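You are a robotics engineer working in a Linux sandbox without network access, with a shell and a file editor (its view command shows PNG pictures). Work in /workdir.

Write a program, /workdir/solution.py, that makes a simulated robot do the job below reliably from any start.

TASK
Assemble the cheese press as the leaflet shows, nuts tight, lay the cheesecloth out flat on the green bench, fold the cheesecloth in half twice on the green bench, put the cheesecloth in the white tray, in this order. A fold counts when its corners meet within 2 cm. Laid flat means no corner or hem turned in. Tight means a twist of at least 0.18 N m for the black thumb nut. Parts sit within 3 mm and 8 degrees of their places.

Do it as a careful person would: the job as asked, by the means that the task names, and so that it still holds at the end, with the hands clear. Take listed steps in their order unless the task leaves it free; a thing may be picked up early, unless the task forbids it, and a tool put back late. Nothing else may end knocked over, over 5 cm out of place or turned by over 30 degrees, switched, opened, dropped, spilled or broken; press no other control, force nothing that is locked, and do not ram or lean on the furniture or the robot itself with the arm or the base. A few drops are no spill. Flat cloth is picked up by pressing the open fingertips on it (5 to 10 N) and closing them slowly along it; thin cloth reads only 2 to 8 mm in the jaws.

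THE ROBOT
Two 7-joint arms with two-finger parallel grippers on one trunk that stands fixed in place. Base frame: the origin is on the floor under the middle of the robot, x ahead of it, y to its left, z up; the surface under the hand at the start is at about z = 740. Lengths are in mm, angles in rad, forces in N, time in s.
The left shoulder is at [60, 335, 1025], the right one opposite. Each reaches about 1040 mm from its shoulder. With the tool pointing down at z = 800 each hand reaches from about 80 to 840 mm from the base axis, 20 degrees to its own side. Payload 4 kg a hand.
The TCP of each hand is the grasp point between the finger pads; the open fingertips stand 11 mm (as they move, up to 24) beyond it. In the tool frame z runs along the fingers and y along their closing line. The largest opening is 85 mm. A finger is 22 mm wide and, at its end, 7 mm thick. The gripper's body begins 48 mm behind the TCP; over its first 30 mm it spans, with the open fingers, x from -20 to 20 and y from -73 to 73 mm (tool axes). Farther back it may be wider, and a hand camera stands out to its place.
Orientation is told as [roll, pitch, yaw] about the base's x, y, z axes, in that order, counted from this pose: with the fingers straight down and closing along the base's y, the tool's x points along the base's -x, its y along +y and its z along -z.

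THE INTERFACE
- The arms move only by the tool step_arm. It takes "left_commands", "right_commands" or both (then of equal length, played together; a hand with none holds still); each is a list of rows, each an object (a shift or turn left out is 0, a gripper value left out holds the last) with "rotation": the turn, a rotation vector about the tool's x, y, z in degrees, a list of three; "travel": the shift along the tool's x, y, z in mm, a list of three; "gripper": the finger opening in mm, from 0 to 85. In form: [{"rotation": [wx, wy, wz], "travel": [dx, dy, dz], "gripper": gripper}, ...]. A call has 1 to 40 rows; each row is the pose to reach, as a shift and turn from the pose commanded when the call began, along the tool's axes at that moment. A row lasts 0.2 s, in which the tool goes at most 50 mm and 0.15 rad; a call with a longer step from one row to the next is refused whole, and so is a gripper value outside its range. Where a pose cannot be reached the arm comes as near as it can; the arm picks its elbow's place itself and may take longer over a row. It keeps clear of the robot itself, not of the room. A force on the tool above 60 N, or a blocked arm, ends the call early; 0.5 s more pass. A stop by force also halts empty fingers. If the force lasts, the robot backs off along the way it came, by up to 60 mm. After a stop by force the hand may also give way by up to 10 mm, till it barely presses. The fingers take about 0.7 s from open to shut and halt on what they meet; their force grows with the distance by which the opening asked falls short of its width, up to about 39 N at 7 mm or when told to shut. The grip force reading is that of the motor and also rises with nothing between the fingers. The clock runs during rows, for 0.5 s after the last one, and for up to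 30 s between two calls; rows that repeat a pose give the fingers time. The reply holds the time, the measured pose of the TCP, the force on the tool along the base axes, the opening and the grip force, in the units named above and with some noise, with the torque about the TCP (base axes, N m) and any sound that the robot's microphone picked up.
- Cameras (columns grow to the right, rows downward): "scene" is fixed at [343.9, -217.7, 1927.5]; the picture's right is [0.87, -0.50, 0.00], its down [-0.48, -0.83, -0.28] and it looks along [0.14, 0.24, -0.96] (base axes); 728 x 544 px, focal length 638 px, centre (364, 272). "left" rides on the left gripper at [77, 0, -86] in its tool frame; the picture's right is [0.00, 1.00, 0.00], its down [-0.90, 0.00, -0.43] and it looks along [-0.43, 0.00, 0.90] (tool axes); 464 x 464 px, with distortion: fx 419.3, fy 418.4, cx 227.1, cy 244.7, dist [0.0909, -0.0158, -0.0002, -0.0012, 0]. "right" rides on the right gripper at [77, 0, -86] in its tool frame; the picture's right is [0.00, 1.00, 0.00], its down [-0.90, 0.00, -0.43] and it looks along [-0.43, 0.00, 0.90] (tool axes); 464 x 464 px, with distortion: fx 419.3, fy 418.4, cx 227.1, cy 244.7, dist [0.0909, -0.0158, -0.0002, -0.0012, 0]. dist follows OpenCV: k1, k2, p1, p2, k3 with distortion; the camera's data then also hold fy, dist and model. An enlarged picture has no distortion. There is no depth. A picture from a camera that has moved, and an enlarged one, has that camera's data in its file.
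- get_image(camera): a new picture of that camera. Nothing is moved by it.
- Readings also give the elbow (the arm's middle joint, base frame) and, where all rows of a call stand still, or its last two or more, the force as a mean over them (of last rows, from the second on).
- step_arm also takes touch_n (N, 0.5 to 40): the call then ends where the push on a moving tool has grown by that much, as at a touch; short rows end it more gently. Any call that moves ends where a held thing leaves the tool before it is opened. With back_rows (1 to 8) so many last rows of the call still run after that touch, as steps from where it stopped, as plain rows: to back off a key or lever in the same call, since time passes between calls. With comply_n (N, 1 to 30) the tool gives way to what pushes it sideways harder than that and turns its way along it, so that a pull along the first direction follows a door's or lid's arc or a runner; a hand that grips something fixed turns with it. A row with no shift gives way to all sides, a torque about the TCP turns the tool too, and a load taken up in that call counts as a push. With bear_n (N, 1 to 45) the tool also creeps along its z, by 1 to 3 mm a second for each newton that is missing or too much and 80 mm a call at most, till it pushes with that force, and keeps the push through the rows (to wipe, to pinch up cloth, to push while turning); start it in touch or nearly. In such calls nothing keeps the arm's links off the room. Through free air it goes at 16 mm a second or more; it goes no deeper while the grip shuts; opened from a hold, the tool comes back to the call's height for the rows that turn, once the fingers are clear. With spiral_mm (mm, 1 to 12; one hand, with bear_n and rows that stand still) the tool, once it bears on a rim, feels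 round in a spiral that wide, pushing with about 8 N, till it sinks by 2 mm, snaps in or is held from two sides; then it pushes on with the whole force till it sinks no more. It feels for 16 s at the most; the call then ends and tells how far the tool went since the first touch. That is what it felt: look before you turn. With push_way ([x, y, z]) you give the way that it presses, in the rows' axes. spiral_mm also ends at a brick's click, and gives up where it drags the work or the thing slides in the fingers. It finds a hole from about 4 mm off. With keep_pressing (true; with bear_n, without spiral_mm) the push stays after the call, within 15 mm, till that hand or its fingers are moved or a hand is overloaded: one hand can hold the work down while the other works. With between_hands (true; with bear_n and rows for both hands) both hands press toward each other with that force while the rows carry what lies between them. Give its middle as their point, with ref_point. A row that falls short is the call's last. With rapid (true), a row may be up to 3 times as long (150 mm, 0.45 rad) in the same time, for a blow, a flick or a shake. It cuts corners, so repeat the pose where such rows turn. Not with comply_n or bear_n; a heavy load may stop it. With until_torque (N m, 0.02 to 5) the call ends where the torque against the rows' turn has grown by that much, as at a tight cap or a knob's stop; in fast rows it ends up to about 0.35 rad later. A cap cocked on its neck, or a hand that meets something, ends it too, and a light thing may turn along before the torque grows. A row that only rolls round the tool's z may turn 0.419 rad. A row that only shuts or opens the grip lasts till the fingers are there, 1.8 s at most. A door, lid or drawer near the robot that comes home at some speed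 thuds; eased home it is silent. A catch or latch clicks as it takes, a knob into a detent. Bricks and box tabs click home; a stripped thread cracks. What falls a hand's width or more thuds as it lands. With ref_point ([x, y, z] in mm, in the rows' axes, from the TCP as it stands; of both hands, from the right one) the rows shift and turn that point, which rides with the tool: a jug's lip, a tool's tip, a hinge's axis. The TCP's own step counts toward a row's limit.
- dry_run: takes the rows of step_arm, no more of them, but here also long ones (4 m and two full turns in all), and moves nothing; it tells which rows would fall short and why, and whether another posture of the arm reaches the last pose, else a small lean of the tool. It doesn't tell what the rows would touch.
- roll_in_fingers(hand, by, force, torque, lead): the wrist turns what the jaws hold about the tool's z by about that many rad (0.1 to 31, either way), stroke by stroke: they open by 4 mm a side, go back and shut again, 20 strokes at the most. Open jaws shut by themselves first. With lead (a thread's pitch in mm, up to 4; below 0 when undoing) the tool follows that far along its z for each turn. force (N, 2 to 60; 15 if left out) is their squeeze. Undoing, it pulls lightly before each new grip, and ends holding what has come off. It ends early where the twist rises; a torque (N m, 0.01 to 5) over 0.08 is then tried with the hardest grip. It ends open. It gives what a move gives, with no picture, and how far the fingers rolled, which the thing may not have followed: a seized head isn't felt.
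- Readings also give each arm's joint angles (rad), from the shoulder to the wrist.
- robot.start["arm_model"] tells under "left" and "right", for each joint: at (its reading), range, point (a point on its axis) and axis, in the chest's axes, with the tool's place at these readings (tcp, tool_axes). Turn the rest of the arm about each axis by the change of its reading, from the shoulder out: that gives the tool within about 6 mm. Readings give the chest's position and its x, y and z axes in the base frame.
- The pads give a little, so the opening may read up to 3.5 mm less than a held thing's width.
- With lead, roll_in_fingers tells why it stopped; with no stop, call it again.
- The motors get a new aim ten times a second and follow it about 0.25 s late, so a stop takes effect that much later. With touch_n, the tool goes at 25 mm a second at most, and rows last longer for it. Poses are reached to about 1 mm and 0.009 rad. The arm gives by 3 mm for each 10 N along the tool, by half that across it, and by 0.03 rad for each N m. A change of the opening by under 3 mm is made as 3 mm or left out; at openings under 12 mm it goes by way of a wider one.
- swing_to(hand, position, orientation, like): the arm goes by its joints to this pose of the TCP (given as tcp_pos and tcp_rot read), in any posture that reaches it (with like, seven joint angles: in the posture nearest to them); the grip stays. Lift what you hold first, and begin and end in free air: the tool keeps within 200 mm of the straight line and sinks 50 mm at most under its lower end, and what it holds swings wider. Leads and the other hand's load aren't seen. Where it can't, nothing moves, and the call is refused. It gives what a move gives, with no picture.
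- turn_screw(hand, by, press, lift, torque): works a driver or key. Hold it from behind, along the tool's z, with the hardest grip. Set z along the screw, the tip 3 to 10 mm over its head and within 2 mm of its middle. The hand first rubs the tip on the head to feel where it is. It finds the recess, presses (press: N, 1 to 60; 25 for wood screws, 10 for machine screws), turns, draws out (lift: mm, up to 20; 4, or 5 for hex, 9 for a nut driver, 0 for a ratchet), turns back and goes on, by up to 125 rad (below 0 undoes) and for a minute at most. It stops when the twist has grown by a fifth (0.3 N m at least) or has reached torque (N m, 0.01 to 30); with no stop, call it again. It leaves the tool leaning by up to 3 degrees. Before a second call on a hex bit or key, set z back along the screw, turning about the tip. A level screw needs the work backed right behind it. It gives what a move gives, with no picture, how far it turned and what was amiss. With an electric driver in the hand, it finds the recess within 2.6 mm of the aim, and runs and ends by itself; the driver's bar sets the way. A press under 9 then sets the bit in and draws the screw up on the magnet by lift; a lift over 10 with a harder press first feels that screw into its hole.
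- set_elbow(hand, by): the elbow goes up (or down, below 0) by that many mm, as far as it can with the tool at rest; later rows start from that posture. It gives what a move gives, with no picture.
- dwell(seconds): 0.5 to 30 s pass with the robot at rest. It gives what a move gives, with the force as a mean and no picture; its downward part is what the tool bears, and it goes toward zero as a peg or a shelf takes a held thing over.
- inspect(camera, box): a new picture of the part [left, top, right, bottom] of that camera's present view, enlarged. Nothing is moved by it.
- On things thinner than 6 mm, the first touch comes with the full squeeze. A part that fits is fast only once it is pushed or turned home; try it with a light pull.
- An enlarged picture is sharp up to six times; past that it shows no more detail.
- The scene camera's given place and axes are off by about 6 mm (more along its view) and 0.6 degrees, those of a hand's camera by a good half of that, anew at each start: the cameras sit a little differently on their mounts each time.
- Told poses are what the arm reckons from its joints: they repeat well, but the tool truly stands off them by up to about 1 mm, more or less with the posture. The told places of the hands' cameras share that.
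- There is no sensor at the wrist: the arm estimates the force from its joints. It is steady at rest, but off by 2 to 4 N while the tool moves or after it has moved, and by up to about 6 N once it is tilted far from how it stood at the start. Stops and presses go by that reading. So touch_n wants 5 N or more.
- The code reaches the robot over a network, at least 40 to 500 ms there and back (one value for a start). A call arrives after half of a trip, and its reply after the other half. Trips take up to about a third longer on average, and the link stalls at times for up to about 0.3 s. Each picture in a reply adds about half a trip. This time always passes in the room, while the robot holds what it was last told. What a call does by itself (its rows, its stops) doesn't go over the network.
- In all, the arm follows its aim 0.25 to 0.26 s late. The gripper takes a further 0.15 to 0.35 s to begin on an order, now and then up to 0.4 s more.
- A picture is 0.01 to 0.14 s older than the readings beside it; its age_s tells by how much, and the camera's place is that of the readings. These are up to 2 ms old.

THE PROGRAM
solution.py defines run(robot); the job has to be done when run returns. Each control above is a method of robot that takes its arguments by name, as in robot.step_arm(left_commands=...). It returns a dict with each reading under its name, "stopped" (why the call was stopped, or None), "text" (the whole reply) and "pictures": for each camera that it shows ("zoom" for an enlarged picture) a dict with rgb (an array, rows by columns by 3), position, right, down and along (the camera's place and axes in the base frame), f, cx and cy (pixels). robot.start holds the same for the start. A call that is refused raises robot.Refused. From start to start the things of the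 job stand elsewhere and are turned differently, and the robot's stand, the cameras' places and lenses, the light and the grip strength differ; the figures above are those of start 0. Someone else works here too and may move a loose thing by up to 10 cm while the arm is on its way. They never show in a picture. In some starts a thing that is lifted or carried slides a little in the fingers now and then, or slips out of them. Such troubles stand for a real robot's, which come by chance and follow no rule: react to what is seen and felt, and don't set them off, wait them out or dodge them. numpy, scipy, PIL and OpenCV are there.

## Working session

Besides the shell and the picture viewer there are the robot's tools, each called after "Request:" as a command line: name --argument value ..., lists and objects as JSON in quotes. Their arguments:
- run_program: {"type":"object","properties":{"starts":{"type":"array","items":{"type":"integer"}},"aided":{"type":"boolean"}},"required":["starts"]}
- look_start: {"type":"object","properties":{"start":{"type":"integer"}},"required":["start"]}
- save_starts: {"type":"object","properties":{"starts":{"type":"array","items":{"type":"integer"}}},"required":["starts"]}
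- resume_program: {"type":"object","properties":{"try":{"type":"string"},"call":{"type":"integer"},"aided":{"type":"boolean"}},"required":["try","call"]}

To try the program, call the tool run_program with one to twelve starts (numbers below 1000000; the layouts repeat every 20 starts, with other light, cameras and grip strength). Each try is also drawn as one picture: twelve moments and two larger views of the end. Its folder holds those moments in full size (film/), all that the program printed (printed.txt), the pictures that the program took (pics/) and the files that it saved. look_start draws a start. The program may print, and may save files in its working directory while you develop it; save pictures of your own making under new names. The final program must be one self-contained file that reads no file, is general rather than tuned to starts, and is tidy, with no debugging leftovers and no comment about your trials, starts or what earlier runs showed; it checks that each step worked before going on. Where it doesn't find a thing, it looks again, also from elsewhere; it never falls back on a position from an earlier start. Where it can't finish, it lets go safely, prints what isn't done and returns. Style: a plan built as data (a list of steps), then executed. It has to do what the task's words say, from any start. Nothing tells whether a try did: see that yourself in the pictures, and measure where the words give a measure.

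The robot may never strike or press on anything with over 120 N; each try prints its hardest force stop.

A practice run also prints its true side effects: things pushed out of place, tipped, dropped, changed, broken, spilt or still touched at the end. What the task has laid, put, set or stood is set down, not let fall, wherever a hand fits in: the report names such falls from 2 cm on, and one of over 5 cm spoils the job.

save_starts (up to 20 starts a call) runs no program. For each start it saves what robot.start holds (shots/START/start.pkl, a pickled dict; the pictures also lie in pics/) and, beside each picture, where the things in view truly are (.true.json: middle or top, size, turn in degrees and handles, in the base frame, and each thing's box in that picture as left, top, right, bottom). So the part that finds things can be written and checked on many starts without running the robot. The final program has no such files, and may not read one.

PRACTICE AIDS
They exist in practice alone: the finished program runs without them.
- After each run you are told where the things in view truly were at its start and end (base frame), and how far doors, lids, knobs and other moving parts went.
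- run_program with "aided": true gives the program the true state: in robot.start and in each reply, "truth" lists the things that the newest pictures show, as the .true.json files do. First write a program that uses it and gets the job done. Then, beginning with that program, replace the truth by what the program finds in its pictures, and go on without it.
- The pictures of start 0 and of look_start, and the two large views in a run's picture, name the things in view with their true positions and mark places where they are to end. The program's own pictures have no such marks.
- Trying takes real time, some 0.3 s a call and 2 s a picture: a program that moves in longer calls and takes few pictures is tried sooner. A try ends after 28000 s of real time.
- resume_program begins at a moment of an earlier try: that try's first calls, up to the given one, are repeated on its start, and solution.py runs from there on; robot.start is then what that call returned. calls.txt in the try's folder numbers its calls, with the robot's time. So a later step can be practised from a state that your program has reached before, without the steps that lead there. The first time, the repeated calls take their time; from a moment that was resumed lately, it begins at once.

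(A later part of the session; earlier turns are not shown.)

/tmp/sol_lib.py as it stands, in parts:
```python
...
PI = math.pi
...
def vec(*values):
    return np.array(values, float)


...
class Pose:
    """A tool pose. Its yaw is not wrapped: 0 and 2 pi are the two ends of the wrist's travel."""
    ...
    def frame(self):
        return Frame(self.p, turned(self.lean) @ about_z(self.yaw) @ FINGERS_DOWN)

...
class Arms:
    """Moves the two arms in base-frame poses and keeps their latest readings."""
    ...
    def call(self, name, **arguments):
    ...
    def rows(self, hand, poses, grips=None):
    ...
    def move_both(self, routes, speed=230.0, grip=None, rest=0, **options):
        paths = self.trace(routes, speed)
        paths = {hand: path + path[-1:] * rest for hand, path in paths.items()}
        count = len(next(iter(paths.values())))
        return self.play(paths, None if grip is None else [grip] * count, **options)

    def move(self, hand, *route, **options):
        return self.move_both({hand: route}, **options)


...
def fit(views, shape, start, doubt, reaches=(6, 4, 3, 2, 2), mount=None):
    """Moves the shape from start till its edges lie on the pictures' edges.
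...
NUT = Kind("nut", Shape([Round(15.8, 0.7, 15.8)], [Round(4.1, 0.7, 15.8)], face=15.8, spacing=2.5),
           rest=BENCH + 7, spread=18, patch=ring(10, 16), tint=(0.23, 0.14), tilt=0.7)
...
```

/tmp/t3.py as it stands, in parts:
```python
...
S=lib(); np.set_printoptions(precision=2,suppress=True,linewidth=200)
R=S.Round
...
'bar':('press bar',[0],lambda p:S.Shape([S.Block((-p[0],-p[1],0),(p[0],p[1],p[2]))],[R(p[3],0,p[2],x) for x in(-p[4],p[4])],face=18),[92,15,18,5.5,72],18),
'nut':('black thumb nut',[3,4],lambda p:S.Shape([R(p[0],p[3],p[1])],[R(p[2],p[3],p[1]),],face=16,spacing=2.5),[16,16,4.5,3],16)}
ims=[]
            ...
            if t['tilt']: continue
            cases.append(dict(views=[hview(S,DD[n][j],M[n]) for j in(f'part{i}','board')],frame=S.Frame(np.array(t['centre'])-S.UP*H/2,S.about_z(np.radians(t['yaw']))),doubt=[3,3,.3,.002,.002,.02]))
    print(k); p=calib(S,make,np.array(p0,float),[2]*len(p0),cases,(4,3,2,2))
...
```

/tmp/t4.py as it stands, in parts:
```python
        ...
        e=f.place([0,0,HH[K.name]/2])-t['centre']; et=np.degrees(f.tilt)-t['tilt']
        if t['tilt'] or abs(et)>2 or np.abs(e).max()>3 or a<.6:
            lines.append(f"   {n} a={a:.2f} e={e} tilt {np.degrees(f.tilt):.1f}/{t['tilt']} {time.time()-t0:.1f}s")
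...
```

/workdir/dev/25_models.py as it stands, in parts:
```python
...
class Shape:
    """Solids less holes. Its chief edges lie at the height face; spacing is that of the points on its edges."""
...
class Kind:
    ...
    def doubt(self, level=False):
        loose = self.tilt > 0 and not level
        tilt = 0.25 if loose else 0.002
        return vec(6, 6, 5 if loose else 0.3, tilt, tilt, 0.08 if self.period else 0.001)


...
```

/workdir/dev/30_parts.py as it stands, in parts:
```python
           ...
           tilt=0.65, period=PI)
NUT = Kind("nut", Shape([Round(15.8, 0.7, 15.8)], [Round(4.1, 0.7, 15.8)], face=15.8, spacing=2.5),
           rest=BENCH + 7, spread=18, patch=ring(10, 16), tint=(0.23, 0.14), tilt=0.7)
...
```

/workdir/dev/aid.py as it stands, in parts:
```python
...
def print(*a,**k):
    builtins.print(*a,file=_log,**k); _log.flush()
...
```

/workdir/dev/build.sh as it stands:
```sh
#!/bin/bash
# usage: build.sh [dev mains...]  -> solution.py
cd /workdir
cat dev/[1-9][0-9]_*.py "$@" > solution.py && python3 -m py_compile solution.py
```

```bash
cd /workdir; sed -i 's/Shape(\[Round(15.8, 0.7, 15.8)\], \[Round(4.1, 0.7, 15.8)\], face=15.8/Shape([Round(15.9, 5.6, 16.4)], [Round(4.05, 5.6, 16.4)], face=16.4/' dev/30_parts.py; sed -i 's/abs(et)>2 or np.abs(e).max()>3 or a<.6/abs(et)>2.5 or np.abs(e).max()>3 or a<.55/' /tmp/t4.py; python3 /tmp/t4.py
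```

```text
base: [12, 283][11, 285][11, 239][8, 272][9, 252][8, 268][16, 244][12, 207][9, 258][22, 243][13][3, 289]

hoop: [13, 16][8][11, 26][14][11, 523][7, 563][15][12, 437][7][24][13][3, 517]
   20 a=0.90 e=[-1.6 -1.   0.1] tilt 11.0/11 0.3s
   23 a=0.90 e=[-1.9  0.3  0.4] tilt 11.0/11 0.3s
follower: [11, 140][9, 159][10, 154][10, 139][10, 217][8, 197][16, 105][11, 125][7, 132][22, 135][11, 142][2]
   29 a=0.72 e=[ 0.7 -0.9  2.2] tilt 11.1/11 0.3s
bar: [12, 41][7, 470][12, 17][12, 24][11, 27][9, 541][13, 39][14, 21][5, 34][24, 54][14, 445][4, 31]
   21 a=0.88 e=[-0.7  1.7 -0.1] tilt 3.8/5 0.5s
   25 a=0.78 e=[-1.2 -1.3  0.7] tilt 20.6/21 0.5s
   26 a=0.73 e=[1.6 1.9 4.4] tilt 29.6/27 0.6s
   32 a=0.77 e=[-1.1 -1.5  1.1] tilt 37.1/36 0.5s
nut: [12, 7, 225][8, 10, 352][10, 12, 390][11, 9, 297][9, 9, 394][8, 9, 188][15, 15, 146][11, 11, 472][7, 7, 147][22, 22, 194][11, 12, 123][2, 3, 356]
   20 a=0.73 e=[-0.2 -1.5  1.6] tilt 40.7/39 0.3s
   22 a=0.88 e=[ 0.5 -2.1  1.3] tilt 3.6/0 0.2s
   23 a=0.83 e=[-1.9  1.4  0.6] tilt 41.8/43 0.2s
   23 a=0.85 e=[-1.4  0.4  0.5] tilt 2.7/0 0.2s
   24 a=0.91 e=[-0.   1.4  1.3] tilt 3.8/0 0.2s
   25 a=0.88 e=[-1.7 -1.  -0.7] tilt 3.1/0 0.2s
   25 a=0.87 e=[-1.6 -1.8 -0.6] tilt 8.0/5 0.3s
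   26 a=0.77 e=[1.2 0.5 2.6] tilt 17.2/16 0.4s
   26 a=0.89 e=[ 0.1  0.1 -0.4] tilt 2.8/0 0.3s
   27 a=0.88 e=[ 0.8 -0.9  1.3] tilt 3.1/0 0.3s
   27 a=0.89 e=[ 1.  -1.1  0.7] tilt 3.2/0 0.3s
   29 a=0.88 e=[ 0.2 -1.3 -0. ] tilt 3.8/0 0.2s
   29 a=0.91 e=[-0.3 -1.  -1.1] tilt 3.0/0 0.4s
   35 a=0.83 e=[0.6 2.1 0.4] tilt 38.0/38 0.4s
tray: [9, 53][13][9, 37][15, 28][6, 35][8][19][4][10, 38][18][11][5]
```

```bash
cd /workdir; sed -i "s/\[R(p\[2\],p\[3\],p\[1\]),\],face=16,spacing=2.5),\[16,16,4.5,3\]/[R(p[2],p[3],p[1])],face=16,spacing=2.5),[16,16.4,4.05,5.6]/; s/for j in(f'part{i}','board')/for j in(f'part{i}',)/" /tmp/t3.py; python3 /tmp/t3.py; cat >> /tmp/t3.py <<'E'
for lo in (5,5.6,6.2,6.8):
  sh=S.Shape([R(15.9,lo,16.4)],[R(4.05,lo,16.4)],face=16,spacing=2.5)
  T=np.array([np.degrees(S.fit(c['views'][:1],sh,c['fit'],S.NUT.doubt(),(3,2,2,2)).R[:2,2]) for c in cases]); print(lo,T.mean(0),T.std(0))
E
python3 /tmp/t3.py | tail -4
```

```text
nut
4 [15.92 16.67  4.07  6.07] 0.856
3 [15.9  16.75  4.07  6.01] 0.863
2 [15.88 16.79  4.07  5.98] 0.865
2 [15.87 16.82  4.07  5.95] 0.865
 err mean [-0.23 -0.16 -0.  ] sd [0.71 1.39 0.02]
5 [ 0.32 -0.17] [1.43 0.39]
5.6 [-0.46 -0.11] [1.44 0.39]
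6.2 [-1.24 -0.08] [1.37 0.48]
6.8 [-1.96 -0.05] [1.38 0.49]
```

```bash
cd /workdir; python3 - <<'E'
import pickle,numpy as np
s=pickle.load(open('shots/0/start.pkl','rb')); m=s['arm_model']['left']
print({k:v for k,v in m.items() if k!='joints'})
for j in m.get('joints',[]): print(j)
E
grep -h "out of reach" runs/005*/printed.txt runs/00[6-9]*/log.txt runs/01*/log.txt 2>/dev/null | cut -c1-220 | sort | uniq | head -5
cat > dev/main_p2.py <<'E'
def run(robot):
    g=Arms(robot); h='left'
    g.move_both({'left':[Pose(vec(270,560,1100),PI+.7)],'right':[Pose(vec(270,-560,1100),PI-.7)]})
    g.move(h,Pose(vec(330,350,960),PI))
    first=True
    def ok(P):
        nonlocal first
        r=g.call('dry_run',left_commands=g.rows(h,[Pose(P.p-P.frame.R[:,2]*80,P.yaw,P.lean),P]))
        if first or P.p[0]==230 and P.p[1]==335: print(list(r),r['text'][:500]); first=False
        return r['text']
    for y in (335,420,205,100):
      for yaw in (PI,PI/2,1.5*PI):
        print(y,round(yaw,1),[(x,re.findall(r'joint [0-9, ]+|short by [0-9.]+ mm|itself',ok(Pose(vec(x,y,782),yaw)))[-2:]) for x in (290,270,250,230)])
    for p,ln in (((250,420,775),(0,-.37,0)),((292,409,775),(0,-.47,0)),((303,100,775),(0,-.63,0)),((342,231,765),(0,-.68,0)),((386,221,765),(.75,0,0)),((341,179,765),(.28,0,0))):
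        print(p,ln,[ok(Pose(vec(*p),yaw,vec(*ln)))[:200] for yaw in (PI/2,PI,1.5*PI)])
    for x in (740,760,770,780): print(x,ok(Pose(vec(x,335,900),PI))[:200])
E
dev/build.sh dev/aid.py dev/cl.py dev/main_p2.py
```

```text
{'at': [0.03194, 0.24086, -0.47298, 1.52856, 0.11135, 1.39871, 2.63126], 'range': [[-3.05433, 3.05433], [-2.19911, 2.19911], [-3.05433, 3.05433], [0.03491, 2.53073], [-3.05433, 3.05433], [-2.04204, 2.04204], [-3.05433, 3.05433]], 'point': [[60.0, 330.0, -128.4], [60.2, 335.4, 0.0], [110.5, 340.1, 204.3], [157.7, 333.0, 409.3], [333.7, 226.7, 374.3], [424.6, 175.4, 356.2], [424.6, 175.4, 188.8]], 'axis': [[0.0, 0.0, -1.0], [0.0319, 0.9995, 0.0], [0.2383, -0.0076, 0.9712], [0.4706, 0.8756, -0.1086], [0.8588, -0.4828, -0.1711], [0.4902, 0.8716, 0.0008], [0.0006, 0.0006, -1.0]], 'slides': [False, False, False, False, False, False, False], 'tcp': [424.6, 175.5, 46.7], 'tool_axes': [[-1.0, 0.0019, -0.0006], [0.0019, 1.0, 0.0006], [0.0006, 0.0006, -1.0]]}
  #19 step_arm: left hand out of reach, approached as far as the arm can: row 1 (row 1: the arm would meet the other arm; short by 3.0 mm and 0.0 rad)
  #28 step_arm: left hand out of reach, approached as far as the arm can: row 2 (row 2: the arm would meet the other arm; short by 3.0 mm and 0.052 rad)
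  #44 step_arm: left hand out of reach, approached as far as the arm can: row 5 (row 5: joint 4 at its end (1 is at the shoulder); short by 5.0 mm and 0.0 rad)
  #67 step_arm: left hand out of reach, approached as far as the arm can: row 23 (row 23: joint 6, 7 at its end (1 is at the shoulder); short by 1.0 mm and 0.07 rad)
  #68 step_arm: left hand out of reach, approached as far as the arm can: row 1 (row 1: joint 6, 7 at its end (1 is at the shoulder); short by 13.0 mm and 0.122 rad)
```

Request:
run_program --starts '[82]'

```text
start 82: the program ran to its end; ended at 20 s after 72 calls; force stops 0; side effects: none; picture: runs/018_start82/film.png
truly, at the start (base frame, mm): cheese press base middle [597.0, 275.0, 810.0], turned -96.0 degrees; cheese hoop middle [385.0, 418.0, 775.0], turned 34.0 degrees; wooden follower middle [393.0, 289.0, 784.0], turned -93.0 degrees; press bar middle [286.0, 355.0, 766.0], turned -93.0 degrees; black thumb nut middle [317.0, 185.0, 757.0], turned 146.0 degrees; black thumb nut middle [443.0, 214.0, 757.0], turned 1.0 degrees; cheesecloth middle [451.0, 38.0, 749.0], its own corners [[574.0, -84.0, 741.0], [598.0, 100.0, 741.0], [307.0, 129.0, 741.0], [328.0, -90.0, 741.0]], 57% lying open; green bench top [613.0, -120.0, 740.0], turned -90.0 degrees; cloth tray top [566.0, -282.0, 744.0], turned -106.0 degrees; press parts board middle [354.0, 316.0, 748.0], turned -93.0 degrees; white tray middle [566.0, -282.0, 755.0], turned -106.0 degrees; cheese press leaflet middle [893.0, 107.0, 873.0], turned -83.0 degrees
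truly, at the end (base frame, mm): cheese press base middle [597.0, 275.0, 810.0], turned -96.0 degrees; cheese hoop middle [385.0, 418.0, 775.0], turned 34.0 degrees; wooden follower middle [393.0, 289.0, 784.0], turned -93.0 degrees; press bar middle [286.0, 355.0, 766.0], turned -93.0 degrees; black thumb nut middle [317.0, 185.0, 757.0], turned 146.0 degrees; black thumb nut middle [443.0, 214.0, 757.0], turned 1.0 degrees; cheesecloth middle [451.0, 38.0, 749.0], its own corners [[574.0, -84.0, 741.0], [598.0, 100.0, 741.0], [307.0, 129.0, 741.0], [328.0, -90.0, 741.0]], 57% lying open; green bench top [613.0, -120.0, 740.0], turned -90.0 degrees; cloth tray top [566.0, -282.0, 744.0], turned -106.0 degrees; press parts board middle [354.0, 316.0, 748.0], turned -93.0 degrees
```

```bash
cd /workdir; cat runs/018_start82/log.txt | cut -c1-700
```

```text
['stopped', 'text', 'every row is in reach', 'pictures'] every row is in reach
['stopped', 'text', 'left hand would fall short', 'pictures'] left hand would fall short: row 1, 2 (row 1: joint 4 at its end (1 is at the shoulder); short by 15.0 mm and 0.0 rad; no clear posture reaches the last pose from here; it does with the tool turned by [-0.192, 0.192, 0.0] rad about the base axes)
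335 3.1 [(290, []), (270, ['joint 4 ', 'short by 31.0 mm']), (250, ['joint 4 ', 'short by 76.0 mm']), (230, ['joint 4 ', 'short by 15.0 mm'])]
['stopped', 'text', 'left hand would fall short', 'pictures'] left hand would fall short: row 1, 2 (row 1: joint 4 at its end (1 is at the shoulder); short by 12.0 mm and 0.122 rad; no clear posture reaches the last pose from here; it does with the tool turned by [-0.192, 0.192, 0.0] rad about the base axes)
335 1.6 [(290, []), (270, ['joint 4 ', 'short by 31.0 mm']), (250, ['joint 4 ', 'short by 76.0 mm']), (230, ['joint 4 ', 'short by 12.0 mm'])]
['stopped', 'text', 'left hand would fall short', 'pictures'] left hand would fall short: row 1, 2 (row 1: joint 4 at its end (1 is at the shoulder); short by 12.0 mm and 0.122 rad; no clear posture reaches the last pose from here; it does with the tool turned by [0.0, 0.262, 0.0] rad about the base axes)
335 4.7 [(290, []), (270, ['joint 4, 7 ', 'short by 31.0 mm']), (250, ['joint 4 ', 'short by 78.0 mm']), (230, ['joint 4 ', 'short by 12.0 mm'])]
420 3.1 [(290, []), (270, []), (250, ['joint 4 ', 'short by 31.0 mm']), (230, ['joint 4 ', 'short by 61.0 mm'])]
420 1.6 [(290, []), (270, []), (250, ['joint 4 ', 'short by 31.0 mm']), (230, ['joint 4 ', 'short by 61.0 mm'])]
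420 4.7 [(290, []), (270, []), (250, ['joint 4 ', 'short by 31.0 mm']), (230, ['joint 4 ', 'short by 61.0 mm'])]
205 3.1 [(290, []), (270, []), (250, []), (230, ['joint 4 ', 'short by 38.0 mm'])]
205 1.6 [(290, []), (270, []), (250, []), (230, ['joint 4 ', 'short by 38.0 mm'])]
205 4.7 [(290, []), (270, []), (250, []), (230, ['joint 4, 7 ', 'short by 37.0 mm'])]
100 3.1 [(290, []), (270, []), (250, []), (230, [])]
100 1.6 [(290, []), (270, []), (250, []), (230, [])]
100 4.7 [(290, []), (270, []), (250, []), (230, [])]
(250, 420, 775) (0, -0.37, 0) ['left hand would fall short: row 1, 2 (row 1: joint 4 at its end (1 is at the shoulder); short by 81.0 mm and 0.768 rad; no clear posture reaches the last pose from here; it does with the tool turned b', 'left hand would fall short: row 1, 2 (row 1: joint 4 at its end (1 is at the shoulder); short by 80.0 mm and 0.175 rad; no clear posture reaches the last pose from here; it does with the tool turned b', 'left hand would fall short: row 1, 2 (row 1: joint 4 at its end (1 is at the shoulder); short by 72.0 mm and 0.663 rad; no clear posture reaches the last pose from here; it does with the tool turned b']
(292, 409, 775) (0, -0.47, 0) ['left hand would fall short: row 1, 2 (row 1: joint 4 at its end (1 is at the shoulder); short by 74.0 mm and 0.803 rad; no clear posture reaches the last pose from here; it does with the tool turned b', 'left hand would fall short: row 1, 2 (row 1: joint 4 at its end (1 is at the shoulder); short by 71.0 mm and 0.227 rad; no clear posture reaches the last pose from here; it does with the tool turned b', 'left hand would fall short: row 1, 2 (row 1: joint 4 at its end (1 is at the shoulder); short by 66.0 mm and 0.733 rad; no clear posture reaches the last pose from here; it does with the tool turned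 b']
(303, 100, 775) (0, -0.63, 0) ['every row is in reach', 'left hand would fall short: row 1, 2 (row 1: joint 4 at its end (1 is at the shoulder); short by 130.0 mm and 0.279 rad; another posture of the arm reaches the last pose)', 'left hand would fall short: row 1, 2 (row 1: joint 4 at its end (1 is at the shoulder); short by 156.0 mm and 0.908 rad; another posture of the arm reaches the last pose)']
(342, 231, 765) (0, -0.68, 0) ['left hand would fall short: row 1, 2 (row 1: joint 4 at its end (1 is at the shoulder); short by 94.0 mm and 0.873 rad; no clear posture reaches the last pose from here; it does with the tool turned b', 'left hand would fall short: row 1, 2 (row 1: joint 4 at its end (1 is at the shoulder); short by 102.0 mm and 0.384 rad; no clear posture reaches the last pose from here; it does with the tool turned ', 'left hand would fall short: row 1, 2 (row 1: joint 4 at its end (1 is at the shoulder); short by 104.0 mm and 0.96 rad; no clear posture reaches the last pose from here; it does with the tool turned b']
(386, 221, 765) (0.75, 0, 0) ['every row is in reach', 'every row is in reach', 'every row is in reach']
(341, 179, 765) (0.28, 0, 0) ['every row is in reach', 'every row is in reach', 'every row is in reach']
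740 every row is in reach
760 left hand would fall short: row 1 (row 1: joint 4 at its end (1 is at the shoulder); short by 13.0 mm and 0.0 rad; another posture of the arm reaches the last pose)
770 left hand would fall short: row 1, 2 (row 1: joint 4 at its end (1 is at the shoulder); short by 23.0 mm and 0.0 rad; another posture of the arm reaches the last pose)
780 left hand would fall short: row 1, 2 (row 1: joint 4 at its end (1 is at the shoulder); short by 33.0 mm and 0.0 rad; no clear posture reaches the last pose from here; it does with the tool turned by 
```

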